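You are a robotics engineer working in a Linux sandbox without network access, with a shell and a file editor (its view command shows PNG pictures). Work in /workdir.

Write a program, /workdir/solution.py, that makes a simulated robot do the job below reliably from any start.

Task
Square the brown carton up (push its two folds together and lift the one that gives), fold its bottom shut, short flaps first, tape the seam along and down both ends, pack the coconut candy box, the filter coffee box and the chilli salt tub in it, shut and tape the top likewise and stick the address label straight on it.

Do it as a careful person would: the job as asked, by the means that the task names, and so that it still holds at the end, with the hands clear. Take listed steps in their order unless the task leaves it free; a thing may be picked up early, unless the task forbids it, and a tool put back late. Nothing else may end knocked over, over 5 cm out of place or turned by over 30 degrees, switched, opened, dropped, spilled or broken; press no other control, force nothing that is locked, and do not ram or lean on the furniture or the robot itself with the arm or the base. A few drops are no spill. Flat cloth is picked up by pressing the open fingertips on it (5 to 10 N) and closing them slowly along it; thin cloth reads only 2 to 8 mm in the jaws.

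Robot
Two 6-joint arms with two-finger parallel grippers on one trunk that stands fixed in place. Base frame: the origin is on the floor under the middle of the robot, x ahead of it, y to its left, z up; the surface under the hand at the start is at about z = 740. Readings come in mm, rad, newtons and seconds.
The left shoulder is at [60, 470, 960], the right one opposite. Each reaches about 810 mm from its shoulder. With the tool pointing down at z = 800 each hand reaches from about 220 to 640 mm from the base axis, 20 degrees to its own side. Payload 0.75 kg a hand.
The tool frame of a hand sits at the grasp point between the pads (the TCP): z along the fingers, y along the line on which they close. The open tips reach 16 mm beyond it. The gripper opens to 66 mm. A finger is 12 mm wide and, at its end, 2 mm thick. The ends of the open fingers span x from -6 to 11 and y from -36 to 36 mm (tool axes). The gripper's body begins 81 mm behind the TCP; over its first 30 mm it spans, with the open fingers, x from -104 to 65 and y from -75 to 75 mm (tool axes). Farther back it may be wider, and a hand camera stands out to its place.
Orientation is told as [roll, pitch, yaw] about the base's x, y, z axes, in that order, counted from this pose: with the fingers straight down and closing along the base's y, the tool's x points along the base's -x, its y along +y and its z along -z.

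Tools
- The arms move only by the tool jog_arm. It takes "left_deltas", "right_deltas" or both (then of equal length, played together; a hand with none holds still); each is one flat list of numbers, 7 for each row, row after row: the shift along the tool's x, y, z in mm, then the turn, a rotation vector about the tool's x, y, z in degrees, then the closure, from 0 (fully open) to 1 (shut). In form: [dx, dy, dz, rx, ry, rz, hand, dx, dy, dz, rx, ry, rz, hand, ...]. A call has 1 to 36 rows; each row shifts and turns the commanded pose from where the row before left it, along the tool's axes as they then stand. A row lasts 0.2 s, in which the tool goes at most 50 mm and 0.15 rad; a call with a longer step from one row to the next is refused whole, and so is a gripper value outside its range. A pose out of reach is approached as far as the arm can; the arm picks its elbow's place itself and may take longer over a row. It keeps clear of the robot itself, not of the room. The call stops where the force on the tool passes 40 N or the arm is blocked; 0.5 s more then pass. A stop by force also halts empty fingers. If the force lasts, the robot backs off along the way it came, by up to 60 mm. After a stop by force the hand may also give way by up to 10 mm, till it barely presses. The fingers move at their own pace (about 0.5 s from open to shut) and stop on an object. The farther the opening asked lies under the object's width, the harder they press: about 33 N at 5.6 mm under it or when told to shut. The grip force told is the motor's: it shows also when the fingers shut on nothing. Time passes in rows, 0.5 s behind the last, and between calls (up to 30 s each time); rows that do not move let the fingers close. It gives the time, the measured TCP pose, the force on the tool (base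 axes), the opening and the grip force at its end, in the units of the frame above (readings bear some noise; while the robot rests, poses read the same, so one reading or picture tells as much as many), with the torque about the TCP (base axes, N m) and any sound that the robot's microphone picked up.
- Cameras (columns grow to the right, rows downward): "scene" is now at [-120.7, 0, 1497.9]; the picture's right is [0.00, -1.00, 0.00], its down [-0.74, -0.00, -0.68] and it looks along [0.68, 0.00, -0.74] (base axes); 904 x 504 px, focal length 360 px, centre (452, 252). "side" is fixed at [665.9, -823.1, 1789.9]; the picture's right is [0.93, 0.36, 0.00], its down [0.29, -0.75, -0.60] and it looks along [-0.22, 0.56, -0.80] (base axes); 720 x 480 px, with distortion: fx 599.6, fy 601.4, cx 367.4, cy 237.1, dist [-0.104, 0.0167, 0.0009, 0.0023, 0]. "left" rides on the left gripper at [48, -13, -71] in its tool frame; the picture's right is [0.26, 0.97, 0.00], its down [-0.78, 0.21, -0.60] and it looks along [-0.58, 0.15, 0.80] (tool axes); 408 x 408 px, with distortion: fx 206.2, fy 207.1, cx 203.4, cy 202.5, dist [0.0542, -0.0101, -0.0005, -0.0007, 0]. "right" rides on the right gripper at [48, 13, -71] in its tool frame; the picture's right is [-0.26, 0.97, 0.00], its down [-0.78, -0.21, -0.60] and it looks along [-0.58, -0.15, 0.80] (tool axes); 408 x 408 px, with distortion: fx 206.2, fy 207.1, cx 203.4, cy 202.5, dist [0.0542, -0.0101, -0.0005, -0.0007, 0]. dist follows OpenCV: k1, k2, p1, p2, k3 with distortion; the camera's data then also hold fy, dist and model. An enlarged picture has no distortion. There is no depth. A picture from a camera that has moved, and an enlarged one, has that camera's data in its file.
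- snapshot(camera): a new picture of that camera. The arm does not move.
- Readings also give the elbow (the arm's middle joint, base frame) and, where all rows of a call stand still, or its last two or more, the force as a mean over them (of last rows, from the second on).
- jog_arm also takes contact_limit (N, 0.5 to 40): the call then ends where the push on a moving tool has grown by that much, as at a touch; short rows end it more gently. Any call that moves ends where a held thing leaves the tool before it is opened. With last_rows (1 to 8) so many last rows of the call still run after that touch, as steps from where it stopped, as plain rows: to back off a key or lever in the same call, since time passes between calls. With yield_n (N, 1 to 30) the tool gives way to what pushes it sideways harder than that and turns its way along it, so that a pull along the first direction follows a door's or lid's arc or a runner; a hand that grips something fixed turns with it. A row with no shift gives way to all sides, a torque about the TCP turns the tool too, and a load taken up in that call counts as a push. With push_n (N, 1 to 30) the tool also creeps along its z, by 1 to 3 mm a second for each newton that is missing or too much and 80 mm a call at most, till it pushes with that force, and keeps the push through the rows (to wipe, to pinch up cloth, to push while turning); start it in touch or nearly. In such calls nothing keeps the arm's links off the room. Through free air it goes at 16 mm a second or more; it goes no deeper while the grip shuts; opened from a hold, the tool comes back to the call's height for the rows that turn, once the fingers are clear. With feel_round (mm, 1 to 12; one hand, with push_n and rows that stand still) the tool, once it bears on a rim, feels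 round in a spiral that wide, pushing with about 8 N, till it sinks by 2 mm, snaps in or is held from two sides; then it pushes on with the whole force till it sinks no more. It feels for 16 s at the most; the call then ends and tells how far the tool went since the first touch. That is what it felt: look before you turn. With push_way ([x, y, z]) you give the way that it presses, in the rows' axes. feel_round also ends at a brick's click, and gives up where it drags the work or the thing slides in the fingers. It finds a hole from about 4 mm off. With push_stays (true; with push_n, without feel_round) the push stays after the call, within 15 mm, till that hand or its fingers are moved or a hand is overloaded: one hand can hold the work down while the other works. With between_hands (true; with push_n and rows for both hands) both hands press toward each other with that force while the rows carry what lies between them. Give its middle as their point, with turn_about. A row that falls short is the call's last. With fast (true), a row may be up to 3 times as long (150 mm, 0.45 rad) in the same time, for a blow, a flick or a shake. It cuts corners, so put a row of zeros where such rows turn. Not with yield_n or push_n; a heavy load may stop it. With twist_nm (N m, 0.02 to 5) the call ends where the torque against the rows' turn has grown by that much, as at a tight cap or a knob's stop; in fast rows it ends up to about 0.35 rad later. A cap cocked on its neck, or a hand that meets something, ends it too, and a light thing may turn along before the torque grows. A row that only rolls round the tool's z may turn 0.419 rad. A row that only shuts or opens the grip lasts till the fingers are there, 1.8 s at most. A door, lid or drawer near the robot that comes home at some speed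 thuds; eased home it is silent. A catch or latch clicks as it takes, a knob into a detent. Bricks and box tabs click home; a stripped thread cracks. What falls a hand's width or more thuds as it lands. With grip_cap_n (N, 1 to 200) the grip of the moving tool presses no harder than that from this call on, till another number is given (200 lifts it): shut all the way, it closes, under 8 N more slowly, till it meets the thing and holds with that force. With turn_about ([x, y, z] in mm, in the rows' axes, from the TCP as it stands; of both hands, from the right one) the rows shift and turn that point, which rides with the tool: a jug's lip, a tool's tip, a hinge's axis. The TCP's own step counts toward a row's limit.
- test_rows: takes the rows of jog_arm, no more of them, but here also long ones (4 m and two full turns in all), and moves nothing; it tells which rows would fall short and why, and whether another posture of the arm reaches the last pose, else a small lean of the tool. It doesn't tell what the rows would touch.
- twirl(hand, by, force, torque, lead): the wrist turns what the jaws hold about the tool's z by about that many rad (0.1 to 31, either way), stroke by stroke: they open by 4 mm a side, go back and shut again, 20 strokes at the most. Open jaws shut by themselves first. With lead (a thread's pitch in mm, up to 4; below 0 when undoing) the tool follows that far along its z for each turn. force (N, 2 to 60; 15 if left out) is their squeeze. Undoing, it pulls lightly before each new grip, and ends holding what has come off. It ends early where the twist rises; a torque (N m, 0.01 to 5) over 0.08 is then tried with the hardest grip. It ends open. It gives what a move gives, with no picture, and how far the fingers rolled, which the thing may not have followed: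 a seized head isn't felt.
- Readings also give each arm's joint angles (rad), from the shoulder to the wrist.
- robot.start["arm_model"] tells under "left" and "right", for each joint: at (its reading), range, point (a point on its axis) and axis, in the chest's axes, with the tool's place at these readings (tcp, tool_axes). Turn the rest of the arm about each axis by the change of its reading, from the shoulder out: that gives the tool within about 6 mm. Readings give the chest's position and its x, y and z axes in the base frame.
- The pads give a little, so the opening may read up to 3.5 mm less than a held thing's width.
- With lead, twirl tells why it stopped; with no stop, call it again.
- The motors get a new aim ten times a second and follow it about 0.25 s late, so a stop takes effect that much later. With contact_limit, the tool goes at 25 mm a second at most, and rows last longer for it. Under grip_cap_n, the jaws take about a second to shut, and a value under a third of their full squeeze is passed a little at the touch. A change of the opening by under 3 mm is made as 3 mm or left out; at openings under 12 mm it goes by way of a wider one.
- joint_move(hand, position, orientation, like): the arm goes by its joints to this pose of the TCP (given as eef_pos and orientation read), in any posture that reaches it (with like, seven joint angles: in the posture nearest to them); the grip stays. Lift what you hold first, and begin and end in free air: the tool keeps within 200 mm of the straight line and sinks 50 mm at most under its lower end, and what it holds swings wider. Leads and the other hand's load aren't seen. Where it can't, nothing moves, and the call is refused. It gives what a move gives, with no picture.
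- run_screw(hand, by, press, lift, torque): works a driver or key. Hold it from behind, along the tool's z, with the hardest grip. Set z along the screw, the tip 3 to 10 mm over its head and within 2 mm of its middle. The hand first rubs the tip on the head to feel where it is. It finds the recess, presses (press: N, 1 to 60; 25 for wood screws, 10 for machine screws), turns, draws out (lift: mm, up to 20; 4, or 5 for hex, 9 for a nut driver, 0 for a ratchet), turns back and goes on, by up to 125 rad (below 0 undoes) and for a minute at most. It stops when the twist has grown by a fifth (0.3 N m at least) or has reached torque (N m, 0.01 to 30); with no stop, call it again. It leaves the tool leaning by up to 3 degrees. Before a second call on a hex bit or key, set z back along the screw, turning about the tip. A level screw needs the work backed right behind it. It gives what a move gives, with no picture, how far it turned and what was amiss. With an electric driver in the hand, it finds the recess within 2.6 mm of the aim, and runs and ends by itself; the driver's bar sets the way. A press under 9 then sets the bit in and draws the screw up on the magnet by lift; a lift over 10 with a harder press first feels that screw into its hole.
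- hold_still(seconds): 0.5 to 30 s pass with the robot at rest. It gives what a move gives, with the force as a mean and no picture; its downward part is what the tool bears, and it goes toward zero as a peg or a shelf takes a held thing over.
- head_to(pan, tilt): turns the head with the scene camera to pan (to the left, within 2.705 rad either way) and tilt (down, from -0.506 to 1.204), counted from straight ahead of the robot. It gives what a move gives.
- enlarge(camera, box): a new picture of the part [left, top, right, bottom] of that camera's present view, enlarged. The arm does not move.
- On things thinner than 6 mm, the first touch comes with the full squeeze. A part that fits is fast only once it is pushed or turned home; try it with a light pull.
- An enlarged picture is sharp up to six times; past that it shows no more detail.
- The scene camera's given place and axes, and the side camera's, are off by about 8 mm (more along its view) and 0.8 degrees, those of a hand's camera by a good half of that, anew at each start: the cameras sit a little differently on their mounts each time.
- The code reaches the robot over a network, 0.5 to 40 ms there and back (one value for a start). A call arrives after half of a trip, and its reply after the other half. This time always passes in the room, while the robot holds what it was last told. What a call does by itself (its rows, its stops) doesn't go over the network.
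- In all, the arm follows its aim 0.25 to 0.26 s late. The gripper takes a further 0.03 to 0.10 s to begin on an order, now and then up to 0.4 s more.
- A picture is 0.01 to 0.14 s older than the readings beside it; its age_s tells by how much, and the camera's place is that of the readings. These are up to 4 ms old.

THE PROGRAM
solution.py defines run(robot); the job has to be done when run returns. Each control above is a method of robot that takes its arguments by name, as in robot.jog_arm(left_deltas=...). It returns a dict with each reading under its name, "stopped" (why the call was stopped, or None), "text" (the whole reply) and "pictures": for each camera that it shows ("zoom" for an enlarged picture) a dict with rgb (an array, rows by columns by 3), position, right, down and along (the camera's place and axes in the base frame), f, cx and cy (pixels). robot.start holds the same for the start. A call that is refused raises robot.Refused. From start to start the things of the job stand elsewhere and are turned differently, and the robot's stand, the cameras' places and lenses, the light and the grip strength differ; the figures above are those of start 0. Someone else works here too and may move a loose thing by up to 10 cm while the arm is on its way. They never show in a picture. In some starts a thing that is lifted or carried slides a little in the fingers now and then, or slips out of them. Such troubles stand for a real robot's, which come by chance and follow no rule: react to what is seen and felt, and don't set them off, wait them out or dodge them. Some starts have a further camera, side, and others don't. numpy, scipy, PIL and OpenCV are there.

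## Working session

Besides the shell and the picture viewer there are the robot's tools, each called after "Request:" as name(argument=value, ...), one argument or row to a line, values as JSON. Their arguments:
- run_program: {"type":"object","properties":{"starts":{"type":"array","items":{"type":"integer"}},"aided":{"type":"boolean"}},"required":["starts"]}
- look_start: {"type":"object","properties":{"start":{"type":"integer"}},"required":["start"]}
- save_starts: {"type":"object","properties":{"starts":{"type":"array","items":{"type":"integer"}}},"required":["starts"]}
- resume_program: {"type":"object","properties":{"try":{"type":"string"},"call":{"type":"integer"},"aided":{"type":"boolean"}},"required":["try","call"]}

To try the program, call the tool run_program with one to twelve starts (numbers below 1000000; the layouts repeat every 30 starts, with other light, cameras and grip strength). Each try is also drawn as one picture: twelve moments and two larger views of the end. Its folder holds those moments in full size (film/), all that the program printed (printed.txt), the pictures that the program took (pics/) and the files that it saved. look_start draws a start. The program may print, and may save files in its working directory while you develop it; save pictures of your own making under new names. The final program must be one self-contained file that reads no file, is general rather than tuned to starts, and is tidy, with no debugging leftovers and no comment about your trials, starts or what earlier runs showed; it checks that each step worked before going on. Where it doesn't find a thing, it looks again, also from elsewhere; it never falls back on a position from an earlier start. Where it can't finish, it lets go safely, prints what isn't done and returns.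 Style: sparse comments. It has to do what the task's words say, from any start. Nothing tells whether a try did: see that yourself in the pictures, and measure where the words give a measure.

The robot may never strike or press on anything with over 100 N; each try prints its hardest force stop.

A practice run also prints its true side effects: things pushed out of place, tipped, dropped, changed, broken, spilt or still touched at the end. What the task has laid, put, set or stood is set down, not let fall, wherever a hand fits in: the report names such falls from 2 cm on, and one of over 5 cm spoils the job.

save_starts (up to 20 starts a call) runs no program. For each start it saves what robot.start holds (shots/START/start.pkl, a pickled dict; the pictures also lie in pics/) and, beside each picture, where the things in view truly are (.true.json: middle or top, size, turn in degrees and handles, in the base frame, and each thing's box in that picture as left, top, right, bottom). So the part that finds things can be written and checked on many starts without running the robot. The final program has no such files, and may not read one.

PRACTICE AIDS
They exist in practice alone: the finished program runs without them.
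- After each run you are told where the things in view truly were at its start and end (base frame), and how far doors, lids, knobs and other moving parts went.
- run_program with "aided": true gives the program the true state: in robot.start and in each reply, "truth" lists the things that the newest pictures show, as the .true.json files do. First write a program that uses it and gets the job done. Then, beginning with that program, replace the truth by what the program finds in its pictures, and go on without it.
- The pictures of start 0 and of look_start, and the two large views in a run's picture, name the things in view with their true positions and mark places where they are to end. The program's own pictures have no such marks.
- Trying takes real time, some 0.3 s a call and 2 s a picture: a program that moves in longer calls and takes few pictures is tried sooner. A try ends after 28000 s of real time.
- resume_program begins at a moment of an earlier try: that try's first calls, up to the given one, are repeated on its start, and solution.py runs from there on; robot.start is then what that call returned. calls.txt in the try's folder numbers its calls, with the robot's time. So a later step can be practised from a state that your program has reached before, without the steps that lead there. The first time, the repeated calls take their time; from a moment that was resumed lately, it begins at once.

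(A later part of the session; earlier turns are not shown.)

Request:
resume_program(
  try="runs/060_start16",
  call=274,
  aided=true,
)

```text
start 16: the program ran to its end; ended at 403 s after 49 calls; force stops 0; side effects: none; picture: runs/062_start16/film.png
truly, at the start (base frame, mm): brown carton middle [450.0, -120.0, 742.0], turned -90.0 degrees; coconut candy box middle [414.0, 209.0, 757.0], turned 0.0 degrees; brown carton inside top [405.0, -120.0, 823.0], turned -90.0 degrees; filter coffee box middle [431.0, 281.0, 760.0], turned 179.0 degrees; chilli salt tub middle [314.0, 302.0, 763.0], turned 32.0 degrees; address label middle [555.0, 160.0, 815.0], turned -90.0 degrees; brown carton left bottom flap middle [363.0, -90.0, 748.0], turned to 0.0 degrees (shut 90.0, open 0.0); brown carton front bottom flap middle [359.0, -120.0, 742.0], turned to 0.0 degrees (shut 90.0, open 0.0); brown carton left wall middle [450.0, -90.0, 748.0], turned to 2.0 degrees (shut 90.0, open 0.0); brown carton back bottom flap middle [359.0, -280.0, 751.0], turned to 0.0 degrees (shut 90.0, open 0.0); brown carton left top flap middle [537.0, -90.0, 748.0], turned to 0.0 degrees (shut 90.0, open 0.0); brown carton back wall middle [450.0, -280.0, 751.0], turned to 178.0 degrees (shut 90.0, open 0.0); brown carton right bottom flap middle [363.0, -310.0, 745.0], turned to -0.0 degrees (shut 90.0, open 0.0); brown carton front top flap middle [541.0, -120.0, 742.0], turned to 0.0 degrees (shut 90.0, open 0.0); label feeder middle [581.0, 160.0, 777.0], turned -90.0 degrees; brown carton right wall middle [450.0, -310.0, 745.0], turned to 2.0 degrees (shut 90.0, open 0.0)
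truly, at the end (base frame, mm): brown carton middle [289.0, -221.0, 871.0], turned -94.0 degrees; coconut candy box middle [414.0, 209.0, 757.0], turned 0.0 degrees; brown carton inside top [370.0, -226.0, 916.0], turned -94.0 degrees; filter coffee box middle [431.0, 281.0, 760.0], turned 179.0 degrees; chilli salt tub middle [314.0, 302.0, 763.0], turned 32.0 degrees; address label middle [555.0, 160.0, 815.0], turned -90.0 degrees; brown carton left wall middle [377.0, -113.0, 871.0], turned to 91.0 degrees (shut 90.0, open 0.0); brown carton right wall middle [363.0, -336.0, 871.0], turned to 91.0 degrees (shut 90.0, open 0.0); brown carton left bottom flap middle [376.0, -153.0, 918.0], turned to 90.0 degrees (shut 90.0, open 0.0); brown carton right bottom flap middle [365.0, -295.0, 917.0], turned to 92.1 degrees (shut 90.0, open 0.0); brown carton left top flap middle [377.0, -113.0, 784.0], turned to -0.0 degrees (shut 90.0, open 0.0); brown carton right top flap middle [363.0, -336.0, 784.0], turned to 0.0 degrees (shut 90.0, open 0.0); brown carton front bottom flap middle [329.0, -223.0, 922.0], turned to 90.2 degrees (shut 90.0, open 0.0); brown carton back bottom flap middle [411.0, -225.0, 922.0], turned to 90.2 degrees (shut 90.0, open 0.0); brown carton back wall middle [452.0, -228.0, 871.0], turned to 89.0 degrees (shut 90.0, open 0.0); brown carton front top flap middle [288.0, -221.0, 780.0], turned to -0.6 degrees (shut 90.0, open 0.0)
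truly, parts that move: brown carton left bottom flap turns from 90 (shut) to 0 (open) degrees: 0 at the start, 0 to 90 on the way, 90 at the end; brown carton front bottom flap turns from 90 (shut) to 0 (open) degrees: 0 at the start, 0 to 90.3 on the way, 90.2 at the end; brown carton left wall turns from 90 (shut) to 0 (open) degrees: 2 at the start, 2 to 91 on the way, 91 at the end; brown carton back bottom flap turns from 90 (shut) to 0 (open) degrees: 0 at the start, 0 to 90.3 on the way, 90.2 at the end; brown carton left top flap turns from 90 (shut) to 0 (open) degrees: 0 at the start, 0 to 0 on the way, -0 at the end; brown carton back wall turns from 90 (shut) to 0 (open) degrees: 178 at the start, 89 to 178 on the way, 89 at the end; brown carton right bottom flap turns from 90 (shut) to 0 (open) degrees: -0 at the start, -0 to 92.3 on the way, 92.1 at the end; brown carton front top flap turns from 90 (shut) to 0 (open) degrees: 0 at the start, -0.6 to 0 on the way, -0.6 at the end
0 5 l [3 2 -3] F[-7 30 6] w58 r [-2 -1 -2] F[1 -20 -1] w58 | true [366 -224 871] -3.0 tilt 90
    10 l [4 2 -3] F[5 14 -8] w58 r [-1 -1 -1] F[5 -21 -8] w58 | true [366 -224 882] -3.0 tilt 90
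    25 l [4 1 -1] F[10 6 -8] w58 r [0 -2 -2] F[4 -20 -7] w58 | true [367 -224 898] -3.0 tilt 90
0 27 l [4 4 -6] F[-7 30 2] w58 r [0 -2 -2] F[-1 -21 0] w58 | true [367 -224 872] -4.0 tilt 90
    10 l [3 4 -9] F[-1 23 -7] w58 r [-2 -2 -1] F[2 -21 -5] w58 | true [367 -224 873] -4.0 tilt 90
    25 l [5 4 -4] F[-1 22 -5] w58 r [-3 -2 -3] F[-3 -19 -6] w58 | true [368 -224 871] -3.0 tilt 90
180 -5 l [0 2 -2] F[-8 31 5] w58 r [-1 -1 -1] F[1 -20 0] w58 | true [368 -224 871] -4.0 tilt 90
    10 l [2 2 -5] F[6 13 -8] w58 r [0 -2 -1] F[5 -22 -8] w58 | true [369 -224 880] -4.0 tilt 90
    25 l [2 2 -5] F[11 8 -9] w58 r [1 -2 -1] F[4 -22 -7] w58 | true [369 -224 895] -4.0 tilt 90
180 -27 l [4 4 -4] F[-8 33 2] w58 r [-1 -3 -2] F[1 -21 -4] w58 | true [370 -224 871] -4.0 tilt 90
    10 l [3 4 -7] F[0 21 -7] w58 r [-1 -4 0] F[1 -22 -6] w58 | true [370 -224 872] -4.0 tilt 90
    25 l [3 4 -6] F[-2 22 -6] w58 r [-3 -3 -1] F[-3 -20 -5] w58 | true [370 -224 872] -4.0 tilt 90
MARK probe 323 t 403
```

```bash
cd /workdir; ls src dev runs | head -120; cat mk2.sh
```

```text
dev:
bot.py
e1.py
e10.py
e11.py
e2.py
e3.py
e4.py
e5.py
e6.py
e7.py
e8.py
e9.py
fake.py
kin.py
layouts.py
load.py
r.py
s1.py
s2.py
s3.py
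s4.py
sub.py
tail.py
viz.py
x1.py

runs:
003_start0
004_start0
005_start1
006_start14
007_start1
008_start14
009_start14
010_start14
011_start14
012_start14
013_start14
014_start14
015_start14
016_start14
017_start14
018_start18
019_start16
020_start16
021_start10
021_start16
022_start14
023_start14
024_start16
025_start16
026_start16
027_start16
028_start16
029_start16
030_start16
031_start16
032_start16
033_start13
033_start16
033_start4
034_start16
035_start16
036_start16
037_start16
038_start16
039_start16
040_start16
041_start16
042_start16
043_start16
044_start16
045_start16
046_start16
047_start16
048_start16
049_start16
049_start21
049_start3
049_start8
050_start0
050_start11
050_start16
051_start11
051_start16
052_start16
053_start16
054_start16
055_start16
056_start16
057_start16
058_start16
059_start16
060_start16
061_start16
062_start16

src:
a_geom.py
b_robot.py
c_vision.py
d_start.py
e_erect.py
f_close.py
g_tape.py
#!/bin/bash
# ./mk2.sh "stage, stage, ..." [extra files]
st="$1"; shift
cat src/[a-y]_*.py dev/tail.py "$@" > solution.py
echo "def run(robot): stages(robot, $st)" >> solution.py
python3 -c "import solution"
```

```bash
cd /workdir; cat src/a_geom.py src/b_robot.py
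```

```text
"""Erects a carton, tapes its bottom, packs three goods, tapes its top and labels it.

Lengths are in mm, forces in N, angles in degrees except for joints.
"""
import math
import re
from collections import namedtuple

import cv2
import numpy as np
from scipy.optimize import least_squares
from scipy.spatial.transform import Rotation


class Failed(Exception):
    """A step did not work."""


# ---------------------------------------------------------------- geometry

X, Y, Z = np.eye(3)
ZERO = np.zeros(3)
DEG = math.pi / 180
DOWN = np.diag([-1., 1., -1.])


def vec(*a):
    return np.array(a, float)


def norm(v):
    return float(np.linalg.norm(v))


def unit(v):
    return v / norm(v)


def sin(a):
    return math.sin(a * DEG)


def cos(a):
    return math.cos(a * DEG)


def heading(v):
    return math.atan2(v[1], v[0]) / DEG


def wrap(a, period=360):
    return (a + period / 2) % period - period / 2


def rot(v):
    return cv2.Rodrigues(np.asarray(v, float).reshape(3, 1))[0]


def rotvec(R):
    return Rotation.from_matrix(R).as_rotvec()


def Rx(a):
    return rot(X * a * DEG)


def Ry(a):
    return rot(Y * a * DEG)


def Rz(a):
    return rot(Z * a * DEG)


def frame(z, x):
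    z = unit(z)
    x = unit(x - z * (x @ z))
    return np.column_stack([x, np.cross(z, x), z])


def aimed(azimuth, dip):
    """Tool axes with the fingers pointing that way and closing on a level line."""
    return Rz(azimuth) @ Ry(dip - 90) @ DOWN


def cuboid(xs, ys, zs):
    return np.array([(x, y, z) for x in xs for y in ys for z in zs], float)


def cylinder(x, y, radius, zs):
    return np.array([(x + radius * cos(a), y + radius * sin(a), z) for a in range(0, 360, 15) for z in zs])


# ---------------------------------------------------------------- arm model

SHOULDER = {'left': vec(60, 470, 960), 'right': vec(60, -470, 960)}
JOINT_SIGN = {'left': vec(-1, 1, 1, -1, 1, -1), 'right': np.ones(6)}
LOW = vec(-3.054, -1.815, .4, -3.054, -1.832, -3.054)
HIGH = vec(3.054, 1.221, 3.106, 3.054, 2.199, 3.054)
STIFFNESS = vec(80, 250, 220, 50, 60, 22)
UPPER, FOREARM, HAND = vec(59.55, 0, 300), 300, 200
PARKED = vec(0, -.1, 1.8)
TIP = vec(3, 0, 16)
OPEN = 66


def chain(side, q):
    """TCP, tool axes, elbow and wrist."""
    R = rot(Z * q[0]) @ rot(Y * q[1])
    elbow = SHOULDER[side] + R @ UPPER
    R = R @ rot(Y * q[2])
    wrist = elbow + R[:, 2] * FOREARM
    R = R @ rot(Z * q[3]) @ rot(Y * q[4]) @ rot(Z * q[5])
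    return wrist + R[:, 2] * HAND, R, elbow, wrist


def postures(side, p, R):
    """Joints for both ways of bending the wrist; none if out of reach."""
    w = p - R[:, 2] * HAND - SHOULDER[side]
    upper, crook = norm(UPPER), math.atan2(UPPER[0], UPPER[2])
    c = (w @ w - upper ** 2 - FOREARM ** 2) / (2 * FOREARM * upper)
    if abs(c) > 1:
        return []
    bend = math.acos(c)
    q0, q2 = math.atan2(w[1], w[0]), bend + crook
    q1 = math.atan2(math.hypot(w[0], w[1]), w[2]) - math.atan2(FOREARM * math.sin(bend), upper + FOREARM * c) - crook
    M = (rot(Z * q0) @ rot(Y * (q1 + q2))).T @ R
    q4 = math.acos(np.clip(M[2, 2], -1, 1))
    return [vec(q0, q1, q2, math.atan2(s * M[1, 2], s * M[0, 2]), s * q4, math.atan2(s * M[2, 1], -s * M[2, 0]))
            for s in (1, -1)]


def nearest_posture(side, p, R, q):
    options = [q + wrap(o - q, 2 * math.pi) for o in postures(side, p, R)]
    return min(options, key=lambda o: np.abs(o - q).sum(), default=None)


def torques(side, q, point, force):
    """Joint torques (N m) of a force that acts at a point of the tool."""
    p, R, elbow, wrist = chain(side, q)
    A = rot(Z * q[0])
    B = A @ rot(Y * (q[1] + q[2]))
    axes = np.array([Z, A[:, 1], A[:, 1], B[:, 2], (B @ rot(Z * q[3]))[:, 1], R[:, 2]])
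    pivots = np.array([SHOULDER[side]] * 2 + [elbow] + [wrist] * 3)
    return np.cross(axes, p + R @ point - pivots) @ force / 1000


def lag(side, q, sense):
    """How far gravity and friction keep the soft joints from their aim."""
    wrist, hand = (torques(side, q, -Z * back, -Z) for back in (HAND, HAND / 2))
    upper = .6 * (chain(side, q)[2] - SHOULDER[side]) @ rot(Z * q[0])[:, 0] / 1000 + .5 * wrist[1] + hand[1]
    sag = vec(0, 21.4 * upper, 28.6 * (.3 * wrist[2] + hand[2]), 83.7 * hand[3], 39.3 * hand[4], 0)
    return (sag - sense * vec(4.7, .8 + 14.3 * abs(upper), 8.3, 3.7, 2.3, 6.1)) / 1000


# ---------------------------------------------------------------- motion

class Way(namedtuple('Way', 'P R gap F', defaults=(None, None, None, ZERO))):
    """A waypoint: place of the working point, tool axes, opening and force to exert."""

    def moved(self, shift):
        return self._replace(P=self.P + shift)

    def pushing(self, force):
        return self._replace(F=force)

    def opened(self, gap):
        return self._replace(gap=gap)

    def after(self, last):
        return Way(*(old if new is None else new for new, old in zip(self, last)))

    def towards(self, end, rows):
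        turn = rotvec(self.R.T @ end.R)
        return [Way(self.P + (end.P - self.P) * u, self.R @ rot(turn * u), end.gap, self.F + (end.F - self.F) * u)
                for u in np.arange(1, rows + 1) / rows]


class Arm:
    """One arm, in calibrated coordinates: `zero` is what its joint readings lack, `mount` what its base's place lacks."""

    def __init__(self, rig, side, reply):
        self.rig, self.side = rig, side
        self.outward = Y if side == 'left' else -Y
        self.zero, self.mount, self.sense = np.zeros(6), ZERO, np.zeros(6)
        self.point, self.load = TIP, (ZERO, ZERO)
        self.goal = Way(gap=OPEN)
        self.read(reply)
        self.resync()

    def read(self, reply):
        self.motors = np.delete(vec(*reply[self.side + '_joint angles']), 2) * JOINT_SIGN[self.side]
        self.told = (vec(*reply[self.side + '_eef_pos']),
                     Rotation.from_euler('xyz', reply[self.side + '_orientation']).as_matrix() @ DOWN)
        self.gap = reply[self.side + '_grip_width']

    def way_at(self, q):
        p, R = chain(self.side, q)[:2]
        return Way(p + self.mount + R @ self.point, R, self.goal.gap)

    def tcp(self, way):
        return way.P - way.R @ self.point - self.mount, way.R

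    @property
    def now(self):
        return self.way_at(self.motors + self.zero)

    def resync(self):
        self.sent, self.plan, self.goal = self.told, self.motors + self.zero, self.now

    def work_with(self, point):
        self.goal = self.goal.moved(self.goal.R @ (point - self.point))
        self.point = point

    def rows_to(self, start, end, step, turn):
        shift = max(norm(end.P - start.P), norm(end.P - start.P - (end.R - start.R) @ self.point))
        return max(1, math.ceil(max(shift / step, norm(rotvec(start.R.T @ end.R)) / turn, norm(end.F - start.F) / 4)))

    def room(self, q, ways):
        """The least room (rad) that the joints keep on the way from q through the waypoints."""
        least, last = 1, self.way_at(q)
        for way in ways:
            way = way.after(last)
            for w in last.towards(way, self.rows_to(last, way, 20, .07)):
                following = nearest_posture(self.side, *self.tcp(w), q)
                if following is None:
                    return -9
                least = min(least, (following - LOW).min(), (HIGH - following).min(), .7 - np.abs(following - q).max())
                q = following
            last = way
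        return least

    def best_posture(self, ways):
        options = [(self.room(q, ways), q) for q in postures(self.side, *self.tcp(ways[0]))]
        return max(options, key=lambda o: min(o[0], .3) + .02 * (o[1][4] > 0), default=(-9, None))

    def joints(self, way, q):
        q = nearest_posture(self.side, *self.tcp(way), q)
        if q is None or (q < LOW - .03).any() or (q > HIGH).any():
            raise Failed(f'the {self.side} arm cannot reach {way.P.round()}')
        return q

    def row(self, way):
        """The next jog row; its aim leads the waypoint by what the soft joints will yield."""
        q = self.joints(way, self.plan)
        self.sense = np.clip(self.sense + (q - self.plan) / .01, -1, 1)
        self.plan, self.goal = q, way
        effort = torques(self.side, q, self.point, way.F) + torques(self.side, q, *self.load)
        p, R = chain(self.side, q - self.zero - lag(self.side, q, self.sense) + effort / STIFFNESS)[:2]
        p0, R0 = self.sent
        shift, turn = R0.T @ (p - p0), rotvec(R0.T @ R)
        shift, turn = shift / max(1, norm(shift) / 49.5), turn / max(1, norm(turn) / .148)
        self.sent = p0 + R0 @ shift, R0 @ rot(turn)
        return [float(v) for v in (*shift, *turn / DEG, 1 - way.gap / OPEN)]

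    def look(self):
        """A picture of the hand's camera, placed by the calibrated joints."""
        sight = Sight(self.rig.call('enlarge', camera=self.side, box=[0, 0, 408, 408])['pictures']['zoom'], np.zeros(6))
        (p, R), now = self.told, self.now
        turn = now.R @ R.T
        sight.origin, sight.axes = now.P - now.R @ self.point + turn @ (sight.origin - p), sight.axes @ turn.T
        return sight

    def go(self, *ways, **options):
        self.rig.play({self: ways}, **options)

    def shift(self, by, **options):
        self.go(Way(self.goal.P + by), **options)

    def grip(self, gap, **options):
        self.go(self.goal.opened(gap), hold=3, **options)

    def jump(self, q):
        p, R = chain(self.side, q - self.zero)[:2]
        reply = self.rig.call('joint_move', hand=self.side, position=p.tolist(),
                              orientation=Rotation.from_matrix(R @ DOWN).as_euler('xyz').tolist(),
                              like=np.insert((q - self.zero) * JOINT_SIGN[self.side], 2, 0).tolist())
        if reply['stopped']:
            self.resync()
            raise Failed(f'the {self.side} arm was stopped: {reply["stopped"]}')
        self.sense = np.clip(self.sense + (q - self.plan) / .01, -1, 1)
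        self.sent, self.plan, self.goal = (p, R), q, self.way_at(q)

    def park(self):
        if np.abs(self.plan[:3] - PARKED).max() > .05:
            self.jump(np.r_[PARKED, self.plan[3:]])

    def enter(self, ways):
        """Come from the parking place to the first waypoint, in a posture that can follow the others."""
        room, q = self.best_posture(ways)
        if room < 0:
            raise Failed(f'the {self.side} arm has no way through {[w.P.round().tolist() for w in ways]}')
        self.park()
        self.jump(np.r_[PARKED, q[3:]])
        self.jump(q)
        self.go(ways[0])


class Rig:
    """Both arms and the cameras."""

    def __init__(self, robot):
        self.robot = robot
        self.left, self.right = self.arms = [Arm(self, side, robot.start) for side in ('left', 'right')]
        self.camera_error = np.zeros(6)
        self.wide = self.table_colour = None

    def call(self, tool, **arguments):
        try:
            reply = getattr(self.robot, tool)(**arguments)
        except self.robot.Refused as refusal:
            raise Failed(f'{tool} was refused: {refusal}') from None
        if 'left_eef_pos' in reply:
            for arm in self.arms:
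                arm.read(reply)
        return reply

    def wait(self, seconds):
        self.call('hold_still', seconds=seconds)

    def play(self, paths, step=34, turn=.12, hold=0, **options):
        """Move the arms through equally many waypoints each, at most `step` and `turn` a row."""
        arms, rows = list(paths), []
        last, qs = [arm.goal for arm in arms], [arm.plan for arm in arms]
        for ends in zip(*paths.values()):
            ends = [way.after(old) for way, old in zip(ends, last)]
            count = max(arm.rows_to(old, way, step, turn) for arm, old, way in zip(arms, last, ends))
            for ways in zip(*[old.towards(way, count) for old, way in zip(last, ends)]):
                following = [arm.joints(way, q) for arm, way, q in zip(arms, ways, qs)]
                parts = 1 + int(np.abs(np.subtract(following, qs)).max() / .22)
                rows += zip(*[old.towards(way, parts) for old, way in zip(last, ways)])
                last, qs = ways, following
        rows += [rows[-1]] * hold
        for _ in range(4 + len(rows) // 36):
            reply = self.call('jog_arm', **options, **{
                arm.side + '_deltas': [v for ways in rows[:36] for v in arm.row(ways[i])] for i, arm in enumerate(arms)})
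            short = re.search(r'as far as the arm can: row (\d+)', reply['text'])
            stop = reply['stopped'] or (short and short.group(0))
            if not stop:
                rows = rows[36:]
                if not rows:
                    return
                continue
            for arm in arms:
                arm.resync()
            done = re.search(r'row (\d+)', stop)
            if not done or not (short or 'left the tool' in stop):
                break
            rows = rows[min(int(done.group(1)), len(rows) - 1):]
        raise Failed(stop)

    def both(self, *pairs, **options):
        self.play(dict(zip(self.arms, zip(*pairs))), **options)

    def enter(self, pairs):
        for arm, ways in zip(self.arms, zip(*pairs)):
            arm.enter(ways)

    def park(self):
        for arm in self.arms:
            arm.park()

    def face(self, pan, tilt):
        self.call('head_to', pan=pan, tilt=tilt)
        self.wide = Sight(self.call('snapshot', camera='scene')['pictures']['scene'], self.camera_error)

    def look(self, P, height):
        """An enlarged scene picture about a place, `height` mm high there."""
        wide = self.wide
        rows, columns = wide.rgb.shape[:2]
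        half = vec(columns / rows, 1) * height * wide.scale(P) / 2
        u = wide.project(P)
        box = np.r_[np.maximum(u - half, 0), np.minimum(u + half, (columns, rows))]
        picture = self.call('enlarge', camera='scene', box=[int(v) for v in box])['pictures']['zoom']
        return Sight(picture, self.camera_error, self.table_colour)
```

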